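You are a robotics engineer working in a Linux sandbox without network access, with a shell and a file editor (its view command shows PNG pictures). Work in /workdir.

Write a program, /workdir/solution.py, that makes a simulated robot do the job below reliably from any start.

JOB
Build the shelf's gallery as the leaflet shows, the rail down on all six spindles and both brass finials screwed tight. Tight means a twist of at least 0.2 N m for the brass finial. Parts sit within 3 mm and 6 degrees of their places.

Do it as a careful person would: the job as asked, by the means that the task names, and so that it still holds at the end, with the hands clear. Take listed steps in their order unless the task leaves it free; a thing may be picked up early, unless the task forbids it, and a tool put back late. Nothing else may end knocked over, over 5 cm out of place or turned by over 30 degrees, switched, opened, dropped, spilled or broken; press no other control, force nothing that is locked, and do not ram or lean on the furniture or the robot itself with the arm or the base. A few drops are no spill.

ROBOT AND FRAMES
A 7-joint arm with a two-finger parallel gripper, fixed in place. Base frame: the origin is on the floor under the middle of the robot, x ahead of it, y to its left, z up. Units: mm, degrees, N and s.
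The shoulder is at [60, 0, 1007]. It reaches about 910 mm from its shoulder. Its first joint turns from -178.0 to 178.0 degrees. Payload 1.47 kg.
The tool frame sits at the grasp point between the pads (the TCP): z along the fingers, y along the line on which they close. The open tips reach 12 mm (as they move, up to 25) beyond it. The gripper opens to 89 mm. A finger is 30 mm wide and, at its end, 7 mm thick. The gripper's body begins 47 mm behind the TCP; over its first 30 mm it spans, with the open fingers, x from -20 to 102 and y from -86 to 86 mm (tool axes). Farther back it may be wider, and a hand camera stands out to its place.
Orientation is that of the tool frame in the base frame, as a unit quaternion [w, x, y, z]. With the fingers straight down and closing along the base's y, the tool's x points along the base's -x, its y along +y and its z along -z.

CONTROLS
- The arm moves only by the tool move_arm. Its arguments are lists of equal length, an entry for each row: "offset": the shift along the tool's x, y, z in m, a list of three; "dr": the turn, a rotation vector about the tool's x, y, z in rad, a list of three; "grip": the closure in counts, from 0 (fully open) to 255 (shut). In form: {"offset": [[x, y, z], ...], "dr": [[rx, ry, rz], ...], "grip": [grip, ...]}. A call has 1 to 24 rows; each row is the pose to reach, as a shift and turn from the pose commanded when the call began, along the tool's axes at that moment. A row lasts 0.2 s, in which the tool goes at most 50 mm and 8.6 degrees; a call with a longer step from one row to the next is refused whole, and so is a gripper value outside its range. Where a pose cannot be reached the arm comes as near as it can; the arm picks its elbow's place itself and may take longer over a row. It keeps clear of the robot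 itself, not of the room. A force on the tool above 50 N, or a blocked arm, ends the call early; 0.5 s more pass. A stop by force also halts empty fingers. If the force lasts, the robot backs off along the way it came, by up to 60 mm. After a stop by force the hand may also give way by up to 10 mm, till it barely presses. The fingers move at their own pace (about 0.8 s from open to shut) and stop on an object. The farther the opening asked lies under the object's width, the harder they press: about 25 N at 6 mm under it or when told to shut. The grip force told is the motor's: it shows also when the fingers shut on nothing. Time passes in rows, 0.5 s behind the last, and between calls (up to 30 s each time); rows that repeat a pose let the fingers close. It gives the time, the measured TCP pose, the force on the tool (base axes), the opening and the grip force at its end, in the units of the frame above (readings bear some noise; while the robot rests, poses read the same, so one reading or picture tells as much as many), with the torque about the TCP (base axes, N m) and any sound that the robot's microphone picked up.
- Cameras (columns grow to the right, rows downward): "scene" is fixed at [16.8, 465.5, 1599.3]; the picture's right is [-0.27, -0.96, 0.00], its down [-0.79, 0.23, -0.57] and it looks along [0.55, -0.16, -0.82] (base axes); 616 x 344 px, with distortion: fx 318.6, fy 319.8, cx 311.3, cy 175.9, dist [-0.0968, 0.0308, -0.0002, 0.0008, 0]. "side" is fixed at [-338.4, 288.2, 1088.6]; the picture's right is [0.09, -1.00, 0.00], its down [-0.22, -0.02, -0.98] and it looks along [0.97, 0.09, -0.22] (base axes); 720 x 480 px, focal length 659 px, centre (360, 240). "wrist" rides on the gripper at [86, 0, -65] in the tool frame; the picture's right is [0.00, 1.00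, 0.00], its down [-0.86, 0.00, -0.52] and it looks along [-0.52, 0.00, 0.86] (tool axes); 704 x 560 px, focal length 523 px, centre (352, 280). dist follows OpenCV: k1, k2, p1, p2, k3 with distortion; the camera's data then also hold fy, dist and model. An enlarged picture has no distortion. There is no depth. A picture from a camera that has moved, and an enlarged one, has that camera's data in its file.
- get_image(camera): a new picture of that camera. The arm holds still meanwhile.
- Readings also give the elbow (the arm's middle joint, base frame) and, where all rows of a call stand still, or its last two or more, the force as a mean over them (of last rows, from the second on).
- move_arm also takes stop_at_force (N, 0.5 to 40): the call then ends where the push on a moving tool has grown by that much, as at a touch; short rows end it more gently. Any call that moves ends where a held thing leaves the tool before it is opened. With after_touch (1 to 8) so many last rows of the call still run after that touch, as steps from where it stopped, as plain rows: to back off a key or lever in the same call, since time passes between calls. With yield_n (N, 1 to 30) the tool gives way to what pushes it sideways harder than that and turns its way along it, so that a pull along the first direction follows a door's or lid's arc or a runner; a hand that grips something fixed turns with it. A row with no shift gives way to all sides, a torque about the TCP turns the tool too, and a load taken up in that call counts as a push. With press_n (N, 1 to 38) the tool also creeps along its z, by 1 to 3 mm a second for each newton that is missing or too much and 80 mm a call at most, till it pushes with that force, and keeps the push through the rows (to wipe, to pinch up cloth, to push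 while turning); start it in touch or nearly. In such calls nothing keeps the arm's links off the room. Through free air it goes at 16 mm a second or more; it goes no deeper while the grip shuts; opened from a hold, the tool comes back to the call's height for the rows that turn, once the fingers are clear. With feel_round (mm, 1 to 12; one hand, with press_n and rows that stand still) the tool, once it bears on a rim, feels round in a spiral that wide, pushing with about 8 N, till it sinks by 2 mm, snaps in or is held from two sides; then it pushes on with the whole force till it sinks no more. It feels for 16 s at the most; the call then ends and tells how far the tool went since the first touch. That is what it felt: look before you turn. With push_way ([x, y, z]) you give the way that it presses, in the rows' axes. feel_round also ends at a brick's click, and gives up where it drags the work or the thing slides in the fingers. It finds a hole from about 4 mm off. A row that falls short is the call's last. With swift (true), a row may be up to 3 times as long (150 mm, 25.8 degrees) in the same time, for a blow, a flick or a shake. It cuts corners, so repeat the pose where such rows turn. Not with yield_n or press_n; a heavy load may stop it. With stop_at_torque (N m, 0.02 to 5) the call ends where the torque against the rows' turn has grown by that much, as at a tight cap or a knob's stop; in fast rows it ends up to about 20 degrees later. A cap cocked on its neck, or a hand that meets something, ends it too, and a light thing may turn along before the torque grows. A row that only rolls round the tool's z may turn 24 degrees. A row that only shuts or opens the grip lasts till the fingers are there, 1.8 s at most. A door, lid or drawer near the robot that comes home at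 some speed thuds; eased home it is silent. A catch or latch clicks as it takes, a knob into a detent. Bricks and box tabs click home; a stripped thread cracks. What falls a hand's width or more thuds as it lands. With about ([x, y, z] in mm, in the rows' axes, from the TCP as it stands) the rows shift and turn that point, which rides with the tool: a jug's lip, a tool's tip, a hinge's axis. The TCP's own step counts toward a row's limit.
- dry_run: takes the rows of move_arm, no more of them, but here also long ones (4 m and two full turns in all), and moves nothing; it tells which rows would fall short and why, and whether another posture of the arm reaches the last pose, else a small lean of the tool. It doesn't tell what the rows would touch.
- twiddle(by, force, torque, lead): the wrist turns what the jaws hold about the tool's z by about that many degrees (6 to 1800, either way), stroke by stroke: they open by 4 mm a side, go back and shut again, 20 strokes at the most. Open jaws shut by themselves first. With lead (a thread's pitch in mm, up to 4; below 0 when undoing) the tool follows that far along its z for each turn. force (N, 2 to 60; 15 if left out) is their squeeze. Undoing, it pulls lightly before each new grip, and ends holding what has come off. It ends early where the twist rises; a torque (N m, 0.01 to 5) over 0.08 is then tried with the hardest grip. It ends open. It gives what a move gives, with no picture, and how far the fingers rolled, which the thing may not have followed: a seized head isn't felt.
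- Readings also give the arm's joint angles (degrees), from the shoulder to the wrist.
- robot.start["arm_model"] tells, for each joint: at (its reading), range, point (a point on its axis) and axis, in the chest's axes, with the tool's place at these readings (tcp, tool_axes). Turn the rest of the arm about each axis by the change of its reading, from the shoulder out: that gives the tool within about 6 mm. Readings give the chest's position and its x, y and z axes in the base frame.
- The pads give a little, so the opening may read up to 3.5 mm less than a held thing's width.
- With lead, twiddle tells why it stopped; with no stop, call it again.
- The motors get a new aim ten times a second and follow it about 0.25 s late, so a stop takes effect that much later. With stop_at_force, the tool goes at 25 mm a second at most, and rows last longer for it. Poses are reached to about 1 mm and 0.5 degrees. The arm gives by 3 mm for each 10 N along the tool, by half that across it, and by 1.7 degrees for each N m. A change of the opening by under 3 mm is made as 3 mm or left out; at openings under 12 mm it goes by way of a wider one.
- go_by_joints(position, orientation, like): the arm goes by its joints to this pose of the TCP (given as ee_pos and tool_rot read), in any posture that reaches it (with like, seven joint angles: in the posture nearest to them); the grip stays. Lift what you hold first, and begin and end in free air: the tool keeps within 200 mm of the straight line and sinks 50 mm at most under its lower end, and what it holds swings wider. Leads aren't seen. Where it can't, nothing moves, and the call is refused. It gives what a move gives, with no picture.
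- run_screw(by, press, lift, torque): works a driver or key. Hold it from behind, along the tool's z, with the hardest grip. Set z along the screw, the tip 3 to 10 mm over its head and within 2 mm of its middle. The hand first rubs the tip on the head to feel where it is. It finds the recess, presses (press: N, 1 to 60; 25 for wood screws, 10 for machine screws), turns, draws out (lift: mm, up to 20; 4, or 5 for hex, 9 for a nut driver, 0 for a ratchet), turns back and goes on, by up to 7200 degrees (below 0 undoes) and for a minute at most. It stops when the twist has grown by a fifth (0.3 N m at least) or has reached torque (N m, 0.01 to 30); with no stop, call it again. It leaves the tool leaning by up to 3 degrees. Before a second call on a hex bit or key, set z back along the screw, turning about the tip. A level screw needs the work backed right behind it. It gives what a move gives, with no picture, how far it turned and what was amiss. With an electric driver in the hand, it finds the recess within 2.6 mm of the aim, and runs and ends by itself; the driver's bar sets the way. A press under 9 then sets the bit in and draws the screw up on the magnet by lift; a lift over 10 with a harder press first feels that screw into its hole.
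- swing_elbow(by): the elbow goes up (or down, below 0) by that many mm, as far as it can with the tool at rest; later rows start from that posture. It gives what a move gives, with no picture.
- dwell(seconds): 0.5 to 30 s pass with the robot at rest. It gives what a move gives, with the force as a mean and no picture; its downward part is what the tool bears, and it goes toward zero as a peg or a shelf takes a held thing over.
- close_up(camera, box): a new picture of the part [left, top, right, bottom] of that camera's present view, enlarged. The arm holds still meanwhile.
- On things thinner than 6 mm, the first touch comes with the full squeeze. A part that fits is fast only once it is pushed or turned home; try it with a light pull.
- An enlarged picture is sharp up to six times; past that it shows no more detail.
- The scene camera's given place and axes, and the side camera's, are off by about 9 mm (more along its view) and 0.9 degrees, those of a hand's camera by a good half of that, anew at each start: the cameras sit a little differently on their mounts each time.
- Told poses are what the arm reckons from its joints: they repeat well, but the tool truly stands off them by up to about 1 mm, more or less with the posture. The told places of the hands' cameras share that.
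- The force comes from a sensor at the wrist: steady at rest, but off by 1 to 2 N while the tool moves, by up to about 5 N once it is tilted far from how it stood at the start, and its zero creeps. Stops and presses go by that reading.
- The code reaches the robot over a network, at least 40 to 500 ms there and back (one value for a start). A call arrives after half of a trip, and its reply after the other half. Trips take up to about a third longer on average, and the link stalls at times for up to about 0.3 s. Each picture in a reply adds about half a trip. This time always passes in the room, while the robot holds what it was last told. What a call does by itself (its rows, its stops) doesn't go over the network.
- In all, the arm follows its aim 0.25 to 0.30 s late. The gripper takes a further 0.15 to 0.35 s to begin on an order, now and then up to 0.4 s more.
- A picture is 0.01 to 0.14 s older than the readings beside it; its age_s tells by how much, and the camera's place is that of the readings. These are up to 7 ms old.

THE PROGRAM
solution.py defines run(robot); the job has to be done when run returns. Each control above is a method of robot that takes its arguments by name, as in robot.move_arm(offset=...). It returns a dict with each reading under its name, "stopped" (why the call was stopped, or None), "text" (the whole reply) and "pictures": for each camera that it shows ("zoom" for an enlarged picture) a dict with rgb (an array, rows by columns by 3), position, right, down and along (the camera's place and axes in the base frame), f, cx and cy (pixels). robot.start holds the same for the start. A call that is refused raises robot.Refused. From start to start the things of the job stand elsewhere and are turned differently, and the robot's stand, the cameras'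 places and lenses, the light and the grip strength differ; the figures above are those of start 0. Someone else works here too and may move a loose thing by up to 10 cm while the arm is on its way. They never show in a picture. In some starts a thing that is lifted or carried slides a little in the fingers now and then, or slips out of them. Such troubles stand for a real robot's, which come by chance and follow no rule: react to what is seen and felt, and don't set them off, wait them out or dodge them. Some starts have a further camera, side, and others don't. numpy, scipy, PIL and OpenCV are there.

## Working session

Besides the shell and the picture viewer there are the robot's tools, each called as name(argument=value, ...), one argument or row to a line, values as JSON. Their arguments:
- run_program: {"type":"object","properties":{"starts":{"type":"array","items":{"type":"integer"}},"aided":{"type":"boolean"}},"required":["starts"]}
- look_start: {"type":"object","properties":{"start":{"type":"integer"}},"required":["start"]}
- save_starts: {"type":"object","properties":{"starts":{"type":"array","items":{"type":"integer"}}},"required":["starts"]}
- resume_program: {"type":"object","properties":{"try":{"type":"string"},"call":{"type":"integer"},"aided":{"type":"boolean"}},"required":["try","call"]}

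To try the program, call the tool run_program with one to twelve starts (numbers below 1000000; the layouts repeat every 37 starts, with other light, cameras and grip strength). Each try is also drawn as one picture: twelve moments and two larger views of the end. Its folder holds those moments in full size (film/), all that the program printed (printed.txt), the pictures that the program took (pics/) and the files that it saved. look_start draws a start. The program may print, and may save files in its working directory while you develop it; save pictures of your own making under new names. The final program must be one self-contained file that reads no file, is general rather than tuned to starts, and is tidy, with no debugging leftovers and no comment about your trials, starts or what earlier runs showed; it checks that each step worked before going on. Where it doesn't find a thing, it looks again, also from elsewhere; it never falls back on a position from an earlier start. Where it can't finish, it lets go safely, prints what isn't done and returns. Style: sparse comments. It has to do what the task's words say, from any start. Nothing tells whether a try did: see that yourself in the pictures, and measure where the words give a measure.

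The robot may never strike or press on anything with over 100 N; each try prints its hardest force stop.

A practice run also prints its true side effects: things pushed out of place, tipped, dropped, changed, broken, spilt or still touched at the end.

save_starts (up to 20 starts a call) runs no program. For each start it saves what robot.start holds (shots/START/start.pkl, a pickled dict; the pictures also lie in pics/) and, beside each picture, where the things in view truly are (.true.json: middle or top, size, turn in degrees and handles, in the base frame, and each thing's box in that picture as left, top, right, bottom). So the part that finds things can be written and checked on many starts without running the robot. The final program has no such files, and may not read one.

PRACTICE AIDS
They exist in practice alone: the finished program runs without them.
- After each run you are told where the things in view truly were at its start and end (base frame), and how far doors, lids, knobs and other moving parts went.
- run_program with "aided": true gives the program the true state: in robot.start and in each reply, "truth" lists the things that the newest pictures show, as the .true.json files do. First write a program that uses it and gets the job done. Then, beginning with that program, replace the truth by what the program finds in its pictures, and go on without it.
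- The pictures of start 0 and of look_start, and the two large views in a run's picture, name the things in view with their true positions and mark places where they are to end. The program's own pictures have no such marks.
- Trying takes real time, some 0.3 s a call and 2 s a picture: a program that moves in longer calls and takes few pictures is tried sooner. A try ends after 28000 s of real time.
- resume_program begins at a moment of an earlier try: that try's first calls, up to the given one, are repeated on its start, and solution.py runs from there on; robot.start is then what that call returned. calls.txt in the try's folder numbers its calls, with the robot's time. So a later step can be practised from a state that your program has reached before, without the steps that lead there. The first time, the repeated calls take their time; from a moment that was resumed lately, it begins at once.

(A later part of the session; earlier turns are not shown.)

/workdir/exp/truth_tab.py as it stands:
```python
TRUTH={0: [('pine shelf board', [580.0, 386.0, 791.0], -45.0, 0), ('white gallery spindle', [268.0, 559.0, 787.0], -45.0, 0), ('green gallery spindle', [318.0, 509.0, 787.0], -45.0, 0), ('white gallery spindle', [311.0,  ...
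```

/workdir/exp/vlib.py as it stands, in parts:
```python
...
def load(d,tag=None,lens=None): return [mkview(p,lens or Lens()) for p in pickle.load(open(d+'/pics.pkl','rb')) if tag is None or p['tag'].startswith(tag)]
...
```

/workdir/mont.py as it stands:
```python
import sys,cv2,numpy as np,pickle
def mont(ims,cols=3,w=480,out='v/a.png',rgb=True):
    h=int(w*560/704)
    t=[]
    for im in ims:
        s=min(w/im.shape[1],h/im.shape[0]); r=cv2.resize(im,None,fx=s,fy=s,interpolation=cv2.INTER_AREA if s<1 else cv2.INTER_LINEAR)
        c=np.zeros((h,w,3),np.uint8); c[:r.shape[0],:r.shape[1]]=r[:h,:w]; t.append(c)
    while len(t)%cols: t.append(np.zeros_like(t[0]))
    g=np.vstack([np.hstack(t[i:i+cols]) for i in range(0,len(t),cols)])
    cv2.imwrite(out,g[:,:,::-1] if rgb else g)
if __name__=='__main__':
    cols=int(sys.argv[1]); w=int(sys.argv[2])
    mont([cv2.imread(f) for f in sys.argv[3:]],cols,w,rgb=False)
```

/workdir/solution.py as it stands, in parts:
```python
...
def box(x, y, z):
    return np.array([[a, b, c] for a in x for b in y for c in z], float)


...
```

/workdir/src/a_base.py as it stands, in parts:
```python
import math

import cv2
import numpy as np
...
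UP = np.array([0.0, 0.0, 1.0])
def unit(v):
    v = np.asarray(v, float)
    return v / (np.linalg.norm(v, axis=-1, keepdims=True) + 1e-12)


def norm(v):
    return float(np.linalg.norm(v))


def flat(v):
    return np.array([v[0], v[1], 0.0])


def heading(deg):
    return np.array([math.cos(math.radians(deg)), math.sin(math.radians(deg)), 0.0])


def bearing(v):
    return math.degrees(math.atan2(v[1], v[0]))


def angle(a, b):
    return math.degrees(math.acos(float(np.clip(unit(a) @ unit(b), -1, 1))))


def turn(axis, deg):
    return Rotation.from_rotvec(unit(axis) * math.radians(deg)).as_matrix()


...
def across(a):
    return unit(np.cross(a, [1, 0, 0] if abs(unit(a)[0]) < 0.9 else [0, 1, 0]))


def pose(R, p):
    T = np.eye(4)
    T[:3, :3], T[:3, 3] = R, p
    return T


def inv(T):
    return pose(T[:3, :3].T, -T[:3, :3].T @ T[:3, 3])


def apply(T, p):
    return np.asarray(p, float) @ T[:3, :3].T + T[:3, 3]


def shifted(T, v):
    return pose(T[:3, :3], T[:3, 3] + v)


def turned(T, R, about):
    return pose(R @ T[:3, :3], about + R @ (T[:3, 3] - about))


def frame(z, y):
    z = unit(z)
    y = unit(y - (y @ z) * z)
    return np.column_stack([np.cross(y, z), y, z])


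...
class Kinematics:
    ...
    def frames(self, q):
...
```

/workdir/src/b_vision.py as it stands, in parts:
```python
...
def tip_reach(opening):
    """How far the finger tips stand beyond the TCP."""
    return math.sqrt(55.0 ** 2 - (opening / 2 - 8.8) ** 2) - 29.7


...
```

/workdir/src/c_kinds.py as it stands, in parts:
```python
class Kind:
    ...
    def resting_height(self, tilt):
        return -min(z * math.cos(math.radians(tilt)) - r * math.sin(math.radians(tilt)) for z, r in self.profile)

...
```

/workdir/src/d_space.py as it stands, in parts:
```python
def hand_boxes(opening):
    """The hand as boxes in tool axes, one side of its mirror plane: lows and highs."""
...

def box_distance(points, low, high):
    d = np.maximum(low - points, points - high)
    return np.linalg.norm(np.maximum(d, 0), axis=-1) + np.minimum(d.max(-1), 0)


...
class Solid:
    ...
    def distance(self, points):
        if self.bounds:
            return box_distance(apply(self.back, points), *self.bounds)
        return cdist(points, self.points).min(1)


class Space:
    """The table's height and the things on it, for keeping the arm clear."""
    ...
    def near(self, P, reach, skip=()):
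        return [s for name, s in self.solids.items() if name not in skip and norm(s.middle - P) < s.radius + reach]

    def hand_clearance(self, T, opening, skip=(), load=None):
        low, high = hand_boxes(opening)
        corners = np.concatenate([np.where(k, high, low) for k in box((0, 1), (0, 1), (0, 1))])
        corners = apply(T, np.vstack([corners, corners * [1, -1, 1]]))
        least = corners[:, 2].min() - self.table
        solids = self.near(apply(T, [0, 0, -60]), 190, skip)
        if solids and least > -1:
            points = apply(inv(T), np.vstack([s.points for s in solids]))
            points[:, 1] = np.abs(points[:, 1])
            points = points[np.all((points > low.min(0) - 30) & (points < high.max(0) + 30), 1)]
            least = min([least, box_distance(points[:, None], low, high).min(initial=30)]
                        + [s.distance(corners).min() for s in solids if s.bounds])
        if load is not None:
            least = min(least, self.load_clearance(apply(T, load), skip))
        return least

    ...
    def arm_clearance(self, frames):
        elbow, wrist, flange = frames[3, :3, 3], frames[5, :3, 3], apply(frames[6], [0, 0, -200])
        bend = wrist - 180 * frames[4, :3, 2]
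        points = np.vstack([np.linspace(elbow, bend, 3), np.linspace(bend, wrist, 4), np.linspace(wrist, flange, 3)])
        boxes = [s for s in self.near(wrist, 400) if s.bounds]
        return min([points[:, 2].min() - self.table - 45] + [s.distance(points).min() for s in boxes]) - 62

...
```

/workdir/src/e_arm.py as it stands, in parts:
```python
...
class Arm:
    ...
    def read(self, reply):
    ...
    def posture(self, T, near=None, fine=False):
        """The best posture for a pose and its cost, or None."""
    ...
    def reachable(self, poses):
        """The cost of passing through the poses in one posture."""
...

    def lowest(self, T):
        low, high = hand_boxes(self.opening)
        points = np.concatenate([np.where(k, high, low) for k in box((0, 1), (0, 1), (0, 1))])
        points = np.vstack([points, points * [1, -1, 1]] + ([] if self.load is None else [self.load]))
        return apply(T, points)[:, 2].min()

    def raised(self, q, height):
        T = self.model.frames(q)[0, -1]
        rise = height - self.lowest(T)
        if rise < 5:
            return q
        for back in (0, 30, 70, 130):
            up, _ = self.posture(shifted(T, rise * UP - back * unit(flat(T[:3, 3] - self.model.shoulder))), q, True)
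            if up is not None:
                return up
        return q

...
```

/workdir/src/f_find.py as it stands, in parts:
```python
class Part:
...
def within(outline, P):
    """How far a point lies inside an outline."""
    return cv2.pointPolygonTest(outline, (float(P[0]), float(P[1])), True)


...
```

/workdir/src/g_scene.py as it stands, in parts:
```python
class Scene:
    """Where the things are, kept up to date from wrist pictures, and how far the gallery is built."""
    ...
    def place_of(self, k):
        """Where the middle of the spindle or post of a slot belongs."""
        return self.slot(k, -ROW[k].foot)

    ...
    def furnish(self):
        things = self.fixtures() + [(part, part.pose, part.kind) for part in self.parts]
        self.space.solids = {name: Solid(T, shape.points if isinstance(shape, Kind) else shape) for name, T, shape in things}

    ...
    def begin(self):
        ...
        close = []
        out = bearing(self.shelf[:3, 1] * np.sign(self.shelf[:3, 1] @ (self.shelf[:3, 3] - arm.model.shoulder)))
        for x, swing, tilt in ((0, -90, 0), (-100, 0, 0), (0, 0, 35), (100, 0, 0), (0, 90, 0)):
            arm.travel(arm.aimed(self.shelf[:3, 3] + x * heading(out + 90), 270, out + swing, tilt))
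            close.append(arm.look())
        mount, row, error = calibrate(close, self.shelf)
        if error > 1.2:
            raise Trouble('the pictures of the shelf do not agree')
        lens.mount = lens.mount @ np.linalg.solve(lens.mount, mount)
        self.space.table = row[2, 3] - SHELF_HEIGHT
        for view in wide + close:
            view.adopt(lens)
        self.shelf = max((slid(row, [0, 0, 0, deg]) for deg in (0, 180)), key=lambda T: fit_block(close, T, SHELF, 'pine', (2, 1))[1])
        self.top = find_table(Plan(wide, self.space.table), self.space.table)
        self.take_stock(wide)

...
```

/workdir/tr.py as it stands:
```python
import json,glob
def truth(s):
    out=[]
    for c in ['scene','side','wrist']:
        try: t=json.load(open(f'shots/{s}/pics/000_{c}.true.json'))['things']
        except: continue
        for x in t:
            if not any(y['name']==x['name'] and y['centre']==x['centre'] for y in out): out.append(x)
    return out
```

View /workdir/start0/pics/000_scene.png

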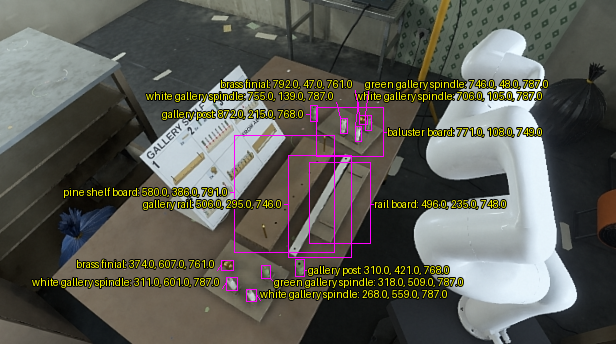

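```bash
cd /workdir && df -h . | tail -1; ls runs/010_start1; ls runs/010_start1/pics | head -8; cat runs/010_start1/pics/$(ls runs/010_start1/pics | grep json | sed -n 5p) | head -c 700; echo; head -c 900 runs/010_start1/calls.txt; du -sh runs; python3 -c "
import json;print(json.load(open('shots/0/pics/000_scene.true.json'))['things'][9:11])"; cat runs/008_start0/printed.txt | tail -20 | cut -c1-400
```

```text
/dev/vda        252G  2.2G   80G   3% /
calls.txt
film
film.png
log.txt
pics
pics.pkl
printed.txt
solution.py
000_scene.json
000_scene.png
000_side.json
000_side.png
000_wrist.json
000_wrist.png
002_wrist.json
002_wrist.png
{"position": [493.1, 271.5, 1190.6], "right": [0.5298, -0.8481, 0.0002], "down": [-0.843, -0.5266, 0.1094], "along": [-0.0927, -0.0581, -0.994], "f": 522.6, "cx": 352.0, "cy": 280.0, "age_s": 0.03}
1 3.2 s go_by_joints
2 3.3 s get_image
3 4.8 s go_by_joints
4 4.9 s get_image
5 6.3 s go_by_joints
6 6.4 s get_image
7 7.7 s go_by_joints
8 7.8 s get_image
9 9.9 s go_by_joints
10 10.0 s get_image
11 12.2 s go_by_joints
12 12.2 s get_image
13 13.6 s go_by_joints
14 13.7 s get_image
15 16.0 s go_by_joints
16 16.1 s get_image
17 17.8 s go_by_joints
18 17.9 s get_image
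19 21.4 s go_by_joints
20 22.4 s go_by_joints
21 22.5 s close_up
22 24.2 s move_arm
23 24.3 s close_up
24 26.0 s move_arm
25 26.1 s close_up
26 28.0 s move_arm
27 28.9 s go_by_joints
28 31.4 s go_by_joints
29 31.5 s get_image
30 33.6 s go_by_joints
31 33.7 s get_image
32 36.6 s go_by_joints
33 36.7 s get_image
34 39.6 s go_by_joints
35 39.7 s get_image
36 44.0 s go_by_joints
37 44.1 s get_image
38 45.9 s go_by_joints
39 46.0 s close_up
40 48.5 s go_by_joints
41 48.6 s close_up
42 50.6 s go_by_joints
43 50.7 s close_up
44 53.9577M	runs
[{'name': 'gallery rail', 'centre': [506.0, 295.0, 746.0], 'size': [400.0, 22.0, 13.0], 'yaw': -43.0, 'tilt': 0, 'foot_top_z': [740.0, 753.0], 'box': [288, 155, 351, 257]}, {'name': 'brass finial', 'centre': [374.0, 607.0, 761.0], 'size': [25.0, 25.0, 31.0], 'yaw': -121.0, 'tilt': 92, 'foot_top_z': [748.0, 774.0], 'box': [221, 260, 233, 270]}]
```

```bash
cd /workdir && cat > /tmp/t.py <<'E'
exec(open('exp/vlib.py').read())
exec(open('exp/truth_tab.py').read())
for s in range(37):
    o=[]
    for n,c,y,t in TRUTH[s]:
        r=math.hypot(c[0]-60,c[1])
        if 'finial' in n or ('post' in n and (t>5 or r>760)): o.append('%s r%d z%d t%d rel%d'%(n.split()[1][:3],r,c[2]-740,t,(y-bearing(np.array(c)-[60,0,0])+180)%360-180))
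        if n=='gallery rail' and (t>2 or c[2]<760): o.append('RAIL z%d t%d'%(c[2]-740,t))
    print(s,' | '.join(o))
E
python3 /tmp/t.py
```

```text
0 pos r839 z28 t0 rel-169 | RAIL z6 t0 | fin r683 z21 t92 rel176 | fin r733 z21 t92 rel114
1 pos r831 z37 t0 rel9 | fin r611 z12 t92 rel87 | fin r733 z21 t92 rel74
2 fin r700 z12 t92 rel-19 | fin r362 z12 t92 rel21
3 fin r632 z12 t77 rel-11 | fin r686 z12 t77 rel86
4 RAIL z11 t26 | fin r722 z12 t77 rel-43 | fin r658 z21 t92 rel-131
5 pos r787 z28 t0 rel88 | RAIL z21 t3 | fin r663 z14 t144 rel57 | fin r685 z21 t92 rel-128
6 RAIL z20 t4 | fin r742 z12 t76 rel-154 | fin r732 z12 t77 rel96
7 fin r661 z12 t76 rel-139 | fin r599 z14 t143 rel-50
8 pos r600 z11 t90 rel50 | fin r721 z12 t77 rel146 | fin r607 z12 t92 rel-128
9 fin r494 z12 t77 rel95 | fin r482 z12 t77 rel48
10 RAIL z11 t27 | fin r635 z21 t92 rel-174 | fin r471 z12 t77 rel18
11 RAIL z23 t5 | fin r547 z12 t77 rel124 | fin r745 z12 t92 rel-84
12 pos r634 z11 t90 rel149 | RAIL z11 t90 | fin r673 z12 t77 rel-70 | fin r797 z12 t75 rel-61
13 fin r784 z12 t77 rel-110 | fin r624 z12 t75 rel-7
14 pos r786 z28 t0 rel170 | RAIL z21 t3 | fin r718 z12 t77 rel-39 | fin r749 z21 t92 rel-179
15 fin r680 z12 t77 rel58 | fin r660 z21 t92 rel-88
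16 fin r613 z21 t92 rel-116 | fin r525 z12 t77 rel166
17 fin r768 z12 t77 rel-137 | fin r795 z21 t92 rel-172
18 pos r774 z37 t0 rel-136 | fin r531 z12 t77 rel105 | fin r605 z12 t75 rel173
19 RAIL z6 t0 | fin r543 z14 t143 rel-108 | fin r730 z12 t77 rel-81
20 RAIL z20 t3 | fin r650 z21 t92 rel95 | fin r470 z12 t74 rel19
21 pos r768 z28 t0 rel63 | fin r657 z14 t144 rel-88 | fin r686 z12 t92 rel151
22 fin r545 z21 t92 rel59 | fin r733 z12 t77 rel8
23 pos r534 z11 t90 rel-46 | RAIL z22 t30 | fin r748 z12 t77 rel94 | fin r748 z12 t77 rel-115
24 fin r683 z21 t92 rel142 | fin r832 z12 t77 rel153
25 pos r665 z11 t90 rel-122 | fin r540 z12 t77 rel52 | fin r574 z21 t92 rel-176
26 pos r785 z28 t0 rel87 | RAIL z21 t4 | fin r553 z12 t77 rel-81 | fin r505 z12 t92 rel147
27 RAIL z21 t4 | fin r495 z12 t75 rel145 | fin r483 z12 t77 rel69
28 fin r557 z12 t75 rel72 | fin r477 z12 t77 rel-175
29 RAIL z6 t180 | fin r663 z12 t77 rel87 | fin r580 z12 t74 rel-98
30 fin r674 z14 t144 rel32 | fin r549 z21 t92 rel67
31 pos r818 z28 t0 rel128 | RAIL z12 t35 | fin r731 z21 t92 rel144 | fin r722 z21 t92 rel-141
32 RAIL z21 t4 | fin r366 z12 t74 rel-67 | fin r702 z12 t77 rel84
33 fin r469 z14 t143 rel143 | fin r574 z21 t92 rel-66
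34 RAIL z21 t3 | fin r690 z21 t92 rel-163 | fin r620 z12 t77 rel-22
35 fin r482 z21 t92 rel142 | fin r667 z21 t92 rel97
36 RAIL z6 t180 | fin r549 z21 t92 rel-44 | fin r741 z21 t92 rel-36
```

```bash
cd /workdir && cat > src/h_plan.py <<'E'


HOVER = 55
# Where a part's middle lies on the pads (across them, and back from the tips), and the cost of that.
PADS = [(0, 9, 0), (0, 6, 8), (6, 7, 6), (-6, 7, 6), (9, 5, 16), (-9, 5, 16), (11, 3.5, 30), (-11, 3.5, 30)]
PITCHES = [0] + [sign * deg for deg in (12, 22, 30, 36, 42, 48, 54, 60, 66, 76, 90, 105) for sign in (1, -1)]


def cheapest(options, rest, slack=8):
    """The best of (cost, option) pairs, where rest(option) gives the rest of the cost and a result."""
    best, least = None, math.inf
    for cost, option in sorted(options, key=lambda o: o[0]):
        if cost + slack >= least:
            break
        more, result = rest(option)
        if cost + more < least:
            best, least = result, cost + more
    return least, best


def way_up(tool):
    """The steepest direction in the plane of the pads."""
    return unit(UP - (UP @ tool[:3, 1]) * tool[:3, 1])


def holding(kind, pitch, x=0, depth=9):
    """The pose in the tool of a turned part whose head leans toward the camera by pitch."""
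    axis = turn([0, 1, 0], -pitch) @ -UP
    return pose(frame(axis, np.array([0.0, 1, 0])), [x, 0, tip_reach(2 * kind.radius) - depth])


def resting(kind, tilt, spot):
    return pose(turn([0, 1, 0], tilt), spot + kind.resting_height(abs(tilt)) * UP)


class Grasp:
    """The tool's pose on a thing, and the opening to come with."""

    def __init__(self, tool, opening):
        self.tool, self.opening = tool, opening


class Planner:
    """Chooses how to take things and set them down so that the hand stays clear and within reach."""

    def __init__(self, scene):
        self.scene, self.arm, self.space = scene, scene.arm, scene.space

    def passage(self, tool, openings, skip=(), rise=HOVER):
        """The cost of coming down to a pose, and the best of the openings for it."""
        poses = [shifted(tool, d * way_up(tool)) for d in np.linspace(0, rise, int(rise / 14) + 1)]
        clear, best = 0.8, None
        for opening in openings:
            least = math.inf
            for T in poses:
                least = min(least, self.space.hand_clearance(T, opening, skip))
                if least < clear:
                    break
            else:
                clear, best = least + 0.3, opening
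            if least < -6 or clear > 4:
                break
        q = best and self.arm.posture(tool)[0]
        if q is None or self.space.arm_clearance(self.arm.model.frames(q)[0]) < 0:
            return math.inf, None
        return 10 * max(0, 3 - clear) + max(0, 7 - clear) + self.arm.reachable([poses[-1], tool]), best

    def lean_cost(self, tool):
        """A first guess at how awkward a pose is; endless if it is plainly impossible."""
        lean = angle(tool[:3, 2], -UP)
        wrist = norm(apply(tool, [0, 0, -247]) - self.arm.model.shoulder)
        if lean > 80 or wrist > 700:
            return math.inf
        swing = angle(flat(tool[:3, 0]), flat(tool[:3, 3] - self.arm.model.shoulder))
        return 0.3 * lean + 0.05 * swing + 0.3 * max(0, wrist - 630) + 0.6 * abs(90 - angle(tool[:3, 1], UP))

    def setting(self, hold, targets, width, skip=(), rise=HOVER):
        """The cost and the best pose for a held thing; targets are (cost, pose), each free to turn about the vertical."""
        options = []
        for cost, target in targets:
            tool = target @ inv(hold)
            if self.arm.lowest(tool, width + 7) > self.space.table:
                for R in HEADINGS:
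                    options.append((cost + self.lean_cost(turned(tool, R, target[:3, 3])), turned(target, R, target[:3, 3])))
        return cheapest([o for o in options if o[0] < math.inf],
                        lambda T: (self.passage(T @ inv(hold), [width + 7], skip, rise)[0], T))

    def grasp(self, part, holds, targets, rise=HOVER):
        """The cost and the best grasp of a turned part, by one of the (cost, hold) pairs, for reaching a target."""
        width, standing = 2 * part.kind.radius, angle(part.axis, UP) < 20 or angle(part.axis, UP) > 160
        axes = [part.axis, -part.axis] if part.kind.reversible else [part.axis]
        rolls = range(0, 360, 15) if standing else [deg + half for deg in (0, 8, -8, 16, -16, 24, -24) for half in (0, 180)]
        options = []
        for axis in axes:
            for roll in rolls:
                T = pose(frame(axis, across(axis) if standing else np.cross(UP, axis)) @ turn(UP, roll), part.centre)
                for i, (cost, hold) in enumerate(holds):
                    tool = T @ inv(hold)
                    if tool[2, 2] < -0.3:
                        options.append((cost + self.lean_cost(tool), (tool, i)))
        settings = {}

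        def rest(option):
            tool, i = option
            if settings.get(i) == math.inf or self.arm.lowest(tool, width) < self.space.table + 0.8:
                return math.inf, None
            cost, opening = self.passage(tool, [width + 14, width + 9, width + 6])
            if cost < math.inf and i not in settings:
                settings[i] = self.setting(holds[i][1], targets, width, [part], rise)[0]
            return cost + settings.get(i, 0), Grasp(tool, opening)

        return cheapest([o for o in options if o[0] < math.inf], rest, 20)

    def holds(self, kind, most=66):
        return [(cost + 0.35 * abs(pitch), holding(kind, pitch, x, depth)) for pitch in PITCHES if abs(pitch) <= most
                for x, depth, cost in PADS]

    def spots(self, skip=(), count=5):
        """Free places on the table and the shelf where a small part may be set down, each with a cost."""
        scene, shoulder = self.scene, flat(self.arm.model.shoulder)
        middle = bearing(scene.shelf[:3, 3] - shoulder)
        places = [shoulder + r * heading(middle + d) + self.space.table * UP for r in range(420, 661, 30) for d in range(-54, 55, 3)]
        places = [P for P in places if within(scene.top, P) > 50] + list(apply(scene.shelf, box(range(-160, 161, 40), [60], [0])))
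        rated = []
        for P in places:
            solids = self.space.near(P, 130, skip)
            low = min([s.distance(P[None] + 5 * UP)[0] for s in solids if s.points[:, 2].max() > P[2] + 2], default=130)
            high = min([s.distance(P[None] + 40 * UP)[0] for s in solids if s.points[:, 2].max() > P[2] + 30], default=130)
            if low > 28:
                rated.append((0.3 * max(0, 110 - high) + 0.4 * max(0, 55 - low) + 0.1 * abs(norm(flat(P) - shoulder) - 520), P))
        chosen = []
        for cost, P in sorted(rated, key=lambda r: r[0]):
            if len(chosen) < count and all(norm(P - Q) > 70 for _, Q in chosen):
                chosen.append((cost, P))
        return chosen


HEADINGS = [turn(UP, deg) for deg in range(0, 360, 15)]
E
python3 - <<'E'
import re
p='/workdir/src/e_arm.py'; s=open(p).read()
old=s[s.index("    def lowest(self, T):"):s.index("    def raised(")]
new='''    def lowest(self, T, opening=None):
        """The height of the hand's lowest point: with the given opening, or as it is and with its load."""
        points = hand_corners(opening or self.opening)
        if opening is None and self.load is not None:
            points = np.vstack([points, self.load])
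        return (points @ T[2, :3]).min() + T[2, 3]

'''
s=s.replace(old,new); open(p,'w').write(s)
p='/workdir/src/d_space.py'; s=open(p).read()
s=s.replace('''def box_distance(''','''@lru_cache(64)
def hand_corners(opening):
    low, high = hand_boxes(opening)
    corners = np.concatenate([np.where(k, high, low) for k in box((0, 1), (0, 1), (0, 1))])
    return np.vstack([corners, corners * [1, -1, 1]])


def box_distance(''')
s=s.replace('''        corners = np.concatenate([np.where(k, high, low) for k in box((0, 1), (0, 1), (0, 1))])
        corners = apply(T, np.vstack([corners, corners * [1, -1, 1]]))
''','''        corners = apply(T, hand_corners(opening))
''')
open(p,'w').write(s)
p='/workdir/src/a_base.py'; s=open(p).read()
s=s.replace("import math\n","import math\nfrom functools import lru_cache\n"); open(p,'w').write(s)
p='/workdir/src/g_scene.py'; s=open(p).read()
s=s.replace("lens.mount = lens.mount @ np.linalg.solve(lens.mount, mount)","lens.mount = mount"); open(p,'w').write(s)
E
cat > exp/fake.py <<'E'
# offline scene from truth
exec(open('exp/vlib.py').read())
exec(open('exp/truth_tab.py').read())
class FakeRobot:
    def __init__(s,n): s.start=pickle.load(open(f'shots/{n}/start.pkl','rb'))
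def true_scene(n,fin_off=0):
    arm=Arm(FakeRobot(n),Space(740)); sc=Scene(arm); t=TRUTH[n]
    for name,c,y,tl in t:
        c=np.array(c,float)
        if 'pine' in name: sc.shelf=pose(turn(UP,y),[c[0],c[1],762])@pose(np.eye(3),[0,-36,0])
        elif 'leaf' in name: sc.leaflet=pose(turn(UP,y),[c[0],c[1],740])@pose(np.eye(3),[0,-96,0])
        elif name=='gallery rail': sc.rail=pose(turn(UP,y),c)
        elif name=='rail board': sc.boards.append((RAIL_BOARD,pose(turn(UP,y),[c[0],c[1],749])))
        elif 'board' in name: sc.boards.append((SPINDLE_BOARD,pose(turn(UP,y),[c[0],c[1],749])))
        else:
            k=FINIAL if 'fin' in name else POST if 'post' in name else WHITE if 'white' in name else GREEN
            T=pose(turn(UP,y+fin_off)@turn([0,1,0],tl),c+[0,0,.5])
            if k is FINIAL: T=T@pose(np.eye(3),[0,0,3.15]); T[2,3]=(749 if c[2]>757 else 740)+k.resting_height(tl)
            sc.parts.append(Part(k,T))
    m=flat(sc.shelf[:3,3]); R=turn(UP,45)
    sc.top=(np.array([[340,-560,0],[1000,-560,0],[1000,560,0],[340,560,0]])@R.T+[60,0,0])[:,:2].astype(np.float32)
    sc.furnish(); return sc
E
cat > /tmp/t.py <<'E'
exec(open('exp/fake.py').read())
print([x for x in TRUTH[1] if 'leaf' in x[0] or 'board' in x[0]])
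for n in range(0,37):
    sc=true_scene(n); pl=Planner(sc); o=[]; t0=time.time()
    for p in sorted(sc.parts,key=lambda p:(p.kind is FINIAL,p.kind is POST)):
        t1=time.time()
        if p.kind is FINIAL:
            sp=pl.spots([p]); c,g=pl.grasp(p,pl.holds(FINIAL),[(c,resting(FINIAL,0,P)) for c,P in sp]); tg='F'
            if g is None:
                c,g=pl.grasp(p,pl.holds(FINIAL,105),[(c,resting(FINIAL,t,P)) for c,P in sp[:2] for t in (76,-76)]); tg='Fl'
        else:
            ks=[k for k in range(8) if ROW[k] is p.kind and k not in sc.seated]
            c,g=pl.grasp(p,pl.holds(p.kind),[(0,sc.place_of(k)) for k in ks[:1]],110 if p.kind is POST else HOVER); tg=p.kind.name[0]
            if g: sc.seated.add(ks[0])
        if g is None: o.append(f'{tg}:FAIL({time.time()-t1:.0f}s)')
        else:
            H=inv(g.tool)@p.pose
            if c>45 or p.kind is FINIAL: o.append('%s:%.0f psi%.0f lean%.0f x%.0f'%(tg,c,math.degrees(math.atan2(H[0,2],-H[2,2])),angle(g.tool[:3,2],-UP),H[0,3]))
            sc.parts.remove(p); sc.furnish()
    print(n,'%.0fs'%(time.time()-t0),' | '.join(o),flush=True)
E
timeout 560 python3 /tmp/t.py
```

```text
[('pine shelf board', [519.0, 396.0, 791.0], -49.0, 0), ('rail board', [395.0, 245.0, 748.0], -48.0, 0)]
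0 6s p:60 psi42 lean42 x-0 | F:88 psi54 lean38 x-0 | F:108 psi-30 lean62 x-6
1 3s p:60 psi36 lean36 x-0 | F:95 psi-30 lean62 x-9 | F:155 psi66 lean35 x-0
2 3s Fl:76 psi105 lean13 x-6 | F:108 psi-30 lean62 x-9
3 4s F:96 psi66 lean11 x-6 | F:102 psi66 lean11 x-6
4 5s Fl:72 psi90 lean13 x-6 | F:74 psi-30 lean62 x0
5 4s p:49 psi30 lean30 x-0 | Fl:FAIL(0s) | F:68 psi-30 lean62 x0
6 3s F:72 psi-22 lean54 x-6 | Fl:FAIL(0s)
7 4s F:79 psi-22 lean54 x-6 | Fl:FAIL(0s)
8 4s p:92 psi-126 lean36 x9 | F:104 psi-30 lean47 x-11 | F:101 psi-30 lean62 x-9
9 5s F:69 psi-12 lean65 x-9 | F:76 psi-22 lean55 x-9
10 6s F:90 psi60 lean32 x-6 | F:74 psi54 lean23 x-0
11 4s F:83 psi66 lean11 x-6 | Fl:107 psi-90 lean16 x-9
12 4s p:94 psi60 lean30 x9 | F:98 psi66 lean11 x-6 | Fl:128 psi-105 lean34 x11
13 3s Fl:106 psi-54 lean27 x-11 | F:86 psi66 lean9 x-6
14 5s p:45 psi36 lean36 x-0 | Fl:78 psi105 lean28 x-6 | F:88 psi54 lean38 x-6
15 4s F:130 psi66 lean13 x-9 | F:123 psi-30 lean62 x-11
16 5s F:85 psi66 lean26 x-6 | F:91 psi54 lean23 x-0
17 5s F:68 psi-22 lean55 x-9 | F:82 psi-36 lean56 x0
18 8s F:65 psi-22 lean55 x-9 | F:90 psi48 lean27 x-0
19 2s Fl:FAIL(0s) | Fl:83 psi76 lean16 x-0
20 7s F:79 psi-36 lean56 x0 | F:70 psi48 lean26 x-0
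21 2s Fl:115 psi-90 lean54 x-11 | Fl:53 psi-66 lean26 x-6
22 4s F:81 psi60 lean32 x-6 | Fl:69 psi90 lean13 x-6
23 3s p:84 psi66 lean24 x6 | Fl:FAIL(0s) | F:78 psi-12 lean65 x-6
24 3s F:120 psi-30 lean62 x-11 | F:72 psi-22 lean55 x-9
25 4s p:74 psi-30 lean60 x-9 | F:78 psi66 lean11 x-6 | F:142 psi66 lean26 x-0
26 4s p:46 psi30 lean30 x-0 | F:80 psi66 lean11 x-6 | F:150 psi-36 lean56 x-6
27 5s F:84 psi66 lean9 x-6 | Fl:38 psi-76 lean1 x0
28 7s F:66 psi-22 lean53 x-6 | F:112 psi54 lean23 x-0
29 5s F:93 psi66 lean11 x-6 | F:49 psi-12 lean62 x-6
30 4s Fl:FAIL(0s) | Fl:77 psi90 lean16 x0
31 7s p:53 psi36 lean36 x-0 | F:78 psi-36 lean56 x0 | F:98 psi-30 lean62 x-9
32 5s F:73 psi-22 lean52 x-6 | F:130 psi66 lean13 x-9
33 4s Fl:152 psi-90 lean55 x-11 | F:83 psi66 lean26 x-6
34 4s F:101 psi66 lean27 x-6 | F:90 psi66 lean11 x-6
35 5s F:137 psi66 lean26 x-0 | F:91 psi-36 lean56 x0
36 3s F:123 psi66 lean26 x-0 | Fl:92 psi105 lean15 x-6
```

```bash
cd /workdir && python3 - <<'E'
p='/workdir/src/h_plan.py'; s=open(p).read()
s=s.replace("(12, 22, 30, 36, 42, 48, 54, 60, 66, 76, 90, 105)","(12, 22, 30, 36, 42, 48, 54, 60, 66, 76, 90, 105, 120, 143, 165)")
s=s.replace('''        for cost, target in targets:
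            tool = target @ inv(hold)
            if self.arm.lowest(tool, width + 7) > self.space.table:
                for R in HEADINGS:
                    options.append((cost + self.lean_cost(turned(tool, R, target[:3, 3])), turned(target, R, target[:3, 3])))
''','''        for cost, target in targets:
            if self.arm.lowest(target @ inv(hold), width + 7) > self.space.table:
                outward = unit(flat(target[:3, 3] - self.arm.model.shoulder))
                for R in HEADINGS:
                    T = turned(target, R, target[:3, 3])
                    # A lying part is easiest to stand up with its head toward the robot.
                    awry = 30 * (T[:3, 2] @ outward + norm(T[:2, 2]))
                    options.append((cost + awry + self.lean_cost(T @ inv(hold)), T))
''')
old=s[s.index("    def grasp(self, part"):s.index("    def spots(")]
new='''    def grasp(self, part, targets, pitches, rise=HOVER, skews=(0,)):
        """The cost and the best grasp of a turned part for bringing it to one of the targets."""
        kind, standing = part.kind, abs(part.axis[2]) > 0.94
        holds = [(cost + 0.35 * min(abs(pitch), 66), holding(kind, pitch, x, depth)) for pitch in pitches for x, depth, cost in PADS]
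        leans = range(0, 180, 15) if standing else (0, 8, -8, 16, -16, 24, -24)
        options = []
        for axis in [part.axis] if standing or not kind.reversible else [part.axis, -part.axis]:
            level = frame(axis, across(axis) if standing else np.cross(UP, axis))
            for roll, skew in [(deg + half, skew) for skew in skews for deg in ((0,) if skew else leans) for half in (0, 180)]:
                T = pose(level @ turn(UP, roll), part.centre)
                askew = turned(T, turn(UP, skew), part.centre)
                for i, (cost, hold) in enumerate(holds):
                    tool = askew @ inv(hold)
                    if tool[2, 2] < -0.3:
                        options.append((cost + 40 * bool(skew) + self.lean_cost(tool), (tool, T, (i, skew))))
        settings = {}

        def rest(option):
            tool, T, key = option
            width = kind.head - kind.foot + 1 if key[1] else 2 * kind.radius
            if settings.get(key) == math.inf or self.arm.lowest(tool, 2 * kind.radius) < self.space.table + 0.8:
                return math.inf, None
            cost, opening = self.passage(tool, [width + 14, width + 9, width + 6])
            if cost < math.inf and key not in settings:
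                settings[key] = self.setting(inv(tool) @ T, targets, width, [part], rise)[0]
            return cost + settings.get(key, 0), Grasp(tool, opening, inv(tool) @ T, width)

        return cheapest([o for o in options if o[0] < math.inf], rest, 20)

'''
s=s.replace(old,new)
s=s.replace('''    """The tool's pose on a thing, and the opening to come with."""

    def __init__(self, tool, opening):
        self.tool, self.opening = tool, opening
''','''    """The tool's pose on a thing, the opening to come with, the thing's pose in the tool and its width there."""

    def __init__(self, tool, opening, hold, width):
        self.tool, self.opening, self.hold, self.width = tool, opening, hold, width
''')
s=s.replace('''

HEADINGS = [turn(UP, deg) for deg in range(0, 360, 15)]
''','')
s=s.replace('''for sign in (1, -1)]
''','''for sign in (1, -1)]
SLIGHT_PITCHES = [deg for deg in PITCHES if abs(deg) < 70]
HEADINGS = [turn(UP, deg) for deg in range(0, 360, 15)]
''',1)
open(p,'w').write(s)
E
cat > /tmp/t.py <<'E'
exec(open('exp/fake.py').read())
for n in range(0,37):
    sc=true_scene(n); pl=Planner(sc); o=[]; t0=time.time()
    sc.parts=[p for p in sc.parts if p.kind is FINIAL]; sc.seated=set(range(8)); sc.railed=True; sc.furnish()
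    for p in list(sc.parts):
        t1=time.time()
        sp=pl.spots([p]); c,g=pl.grasp(p,[(c+e,resting(FINIAL,t,P)) for c,P in sp for t,e in ((0,0),(10,6),(-10,6))],SLIGHT_PITCHES); tg='F'
        if g is None:
            c,g=pl.grasp(p,[(c,resting(FINIAL,t,P)) for c,P in sp[:2] for t in (76,-76,104,-104)],PITCHES,skews=(0,30,-30,50,-50,90)); tg='Fl'
        if g is None: o.append(f'{tg}:FAIL({time.time()-t1:.0f}s)')
        else:
            H=g.hold
            o.append('%s:%.0f psi%.0f lean%.0f x%.0f w%.0f'%(tg,c,math.degrees(math.atan2(H[0,2],-H[2,2])),angle(g.tool[:3,2],-UP),H[0,3],g.width))
    print(n,'%.0fs'%(time.time()-t0),' | '.join(o),flush=True)
E
timeout 560 python3 /tmp/t.py
```

```text
0 8s F:80 psi-48 lean44 x0 w25 | F:109 psi-42 lean50 x-6 w25
1 2s F:89 psi-36 lean56 x-9 w25 | F:142 psi66 lean35 x-0 w25
2 2s Fl:63 psi105 lean13 x-6 w25 | F:111 psi-30 lean62 x-11 w25
3 3s F:96 psi66 lean11 x-6 w25 | F:102 psi66 lean11 x-6 w25
4 4s Fl:60 psi-105 lean28 x6 w25 | F:72 psi-42 lean50 x0 w25
5 3s Fl:88 psi-143 lean1 x9 w25 | F:68 psi-30 lean62 x0 w25
6 2s F:63 psi-36 lean40 x-6 w25 | Fl:99 psi23 lean23 x-6 w32
7 3s F:66 psi-36 lean40 x-6 w25 | Fl:73 psi-143 lean0 x9 w25
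8 3s F:97 psi-36 lean41 x-11 w25 | F:95 psi-36 lean56 x-9 w25
9 5s F:66 psi-30 lean47 x-6 w25 | F:79 psi-30 lean47 x-6 w25
10 7s F:94 psi60 lean32 x-0 w25 | F:71 psi42 lean35 x6 w25
11 4s F:68 psi-36 lean41 x-6 w25 | Fl:103 psi-90 lean16 x9 w25
12 2s F:98 psi66 lean11 x-6 w25 | Fl:106 psi-105 lean34 x11 w25
13 2s F:127 psi-36 lean43 x-11 w25 | F:86 psi66 lean9 x-6 w25
14 3s Fl:57 psi-105 lean28 x6 w25 | F:68 psi-48 lean44 x0 w25
15 2s F:118 psi66 lean13 x-0 w25 | F:110 psi-42 lean50 x-9 w25
16 7s F:85 psi66 lean26 x-6 w25 | F:86 psi-42 lean35 x-6 w25
17 1s F:68 psi-22 lean55 x-9 w25 | F:66 psi-48 lean44 x0 w25
18 7s F:65 psi-22 lean55 x-9 w25 | F:66 psi-42 lean33 x-6 w25
19 1s Fl:74 psi-143 lean0 x6 w25 | Fl:69 psi-76 lean8 x-6 w25
20 8s F:72 psi-36 lean56 x0 w25 | F:70 psi48 lean26 x-0 w25
21 2s Fl:82 psi-143 lean5 x9 w25 | F:101 psi-36 lean56 x-9 w25
22 4s F:80 psi60 lean32 x-6 w25 | Fl:68 psi105 lean28 x-6 w25
23 1s Fl:111 psi-41 lean29 x-6 w32 | F:78 psi-12 lean65 x-6 w25
24 3s F:92 psi-42 lean50 x-9 w25 | F:73 psi-22 lean55 x-9 w25
25 4s F:78 psi66 lean11 x-6 w25 | F:127 psi-42 lean50 x-9 w25
26 2s F:116 psi66 lean13 x-0 w25 | F:120 psi-42 lean50 x-9 w25
27 5s F:82 psi66 lean9 x-6 w25 | Fl:37 psi-76 lean1 x0 w25
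28 8s F:62 psi-30 lean45 x-6 w25 | F:102 psi-42 lean35 x-6 w25
29 3s F:87 psi-36 lean41 x-6 w25 | F:49 psi-12 lean62 x-6 w25
30 2s Fl:98 psi143 lean1 x-9 w25 | F:130 psi-36 lean56 x-11 w25
31 8s F:73 psi-42 lean50 x0 w25 | F:87 psi-36 lean56 x-9 w25
32 5s F:74 psi-22 lean52 x-6 w25 | F:120 psi66 lean13 x-0 w25
33 5s Fl:78 psi-120 lean23 x-9 w25 | F:83 psi66 lean26 x-6 w25
34 3s F:113 psi66 lean27 x-0 w25 | F:90 psi66 lean11 x-6 w25
35 5s F:127 psi66 lean26 x-0 w25 | F:81 psi-42 lean50 x0 w25
36 3s F:114 psi66 lean26 x-0 w25 | Fl:62 psi-120 lean29 x6 w25
```

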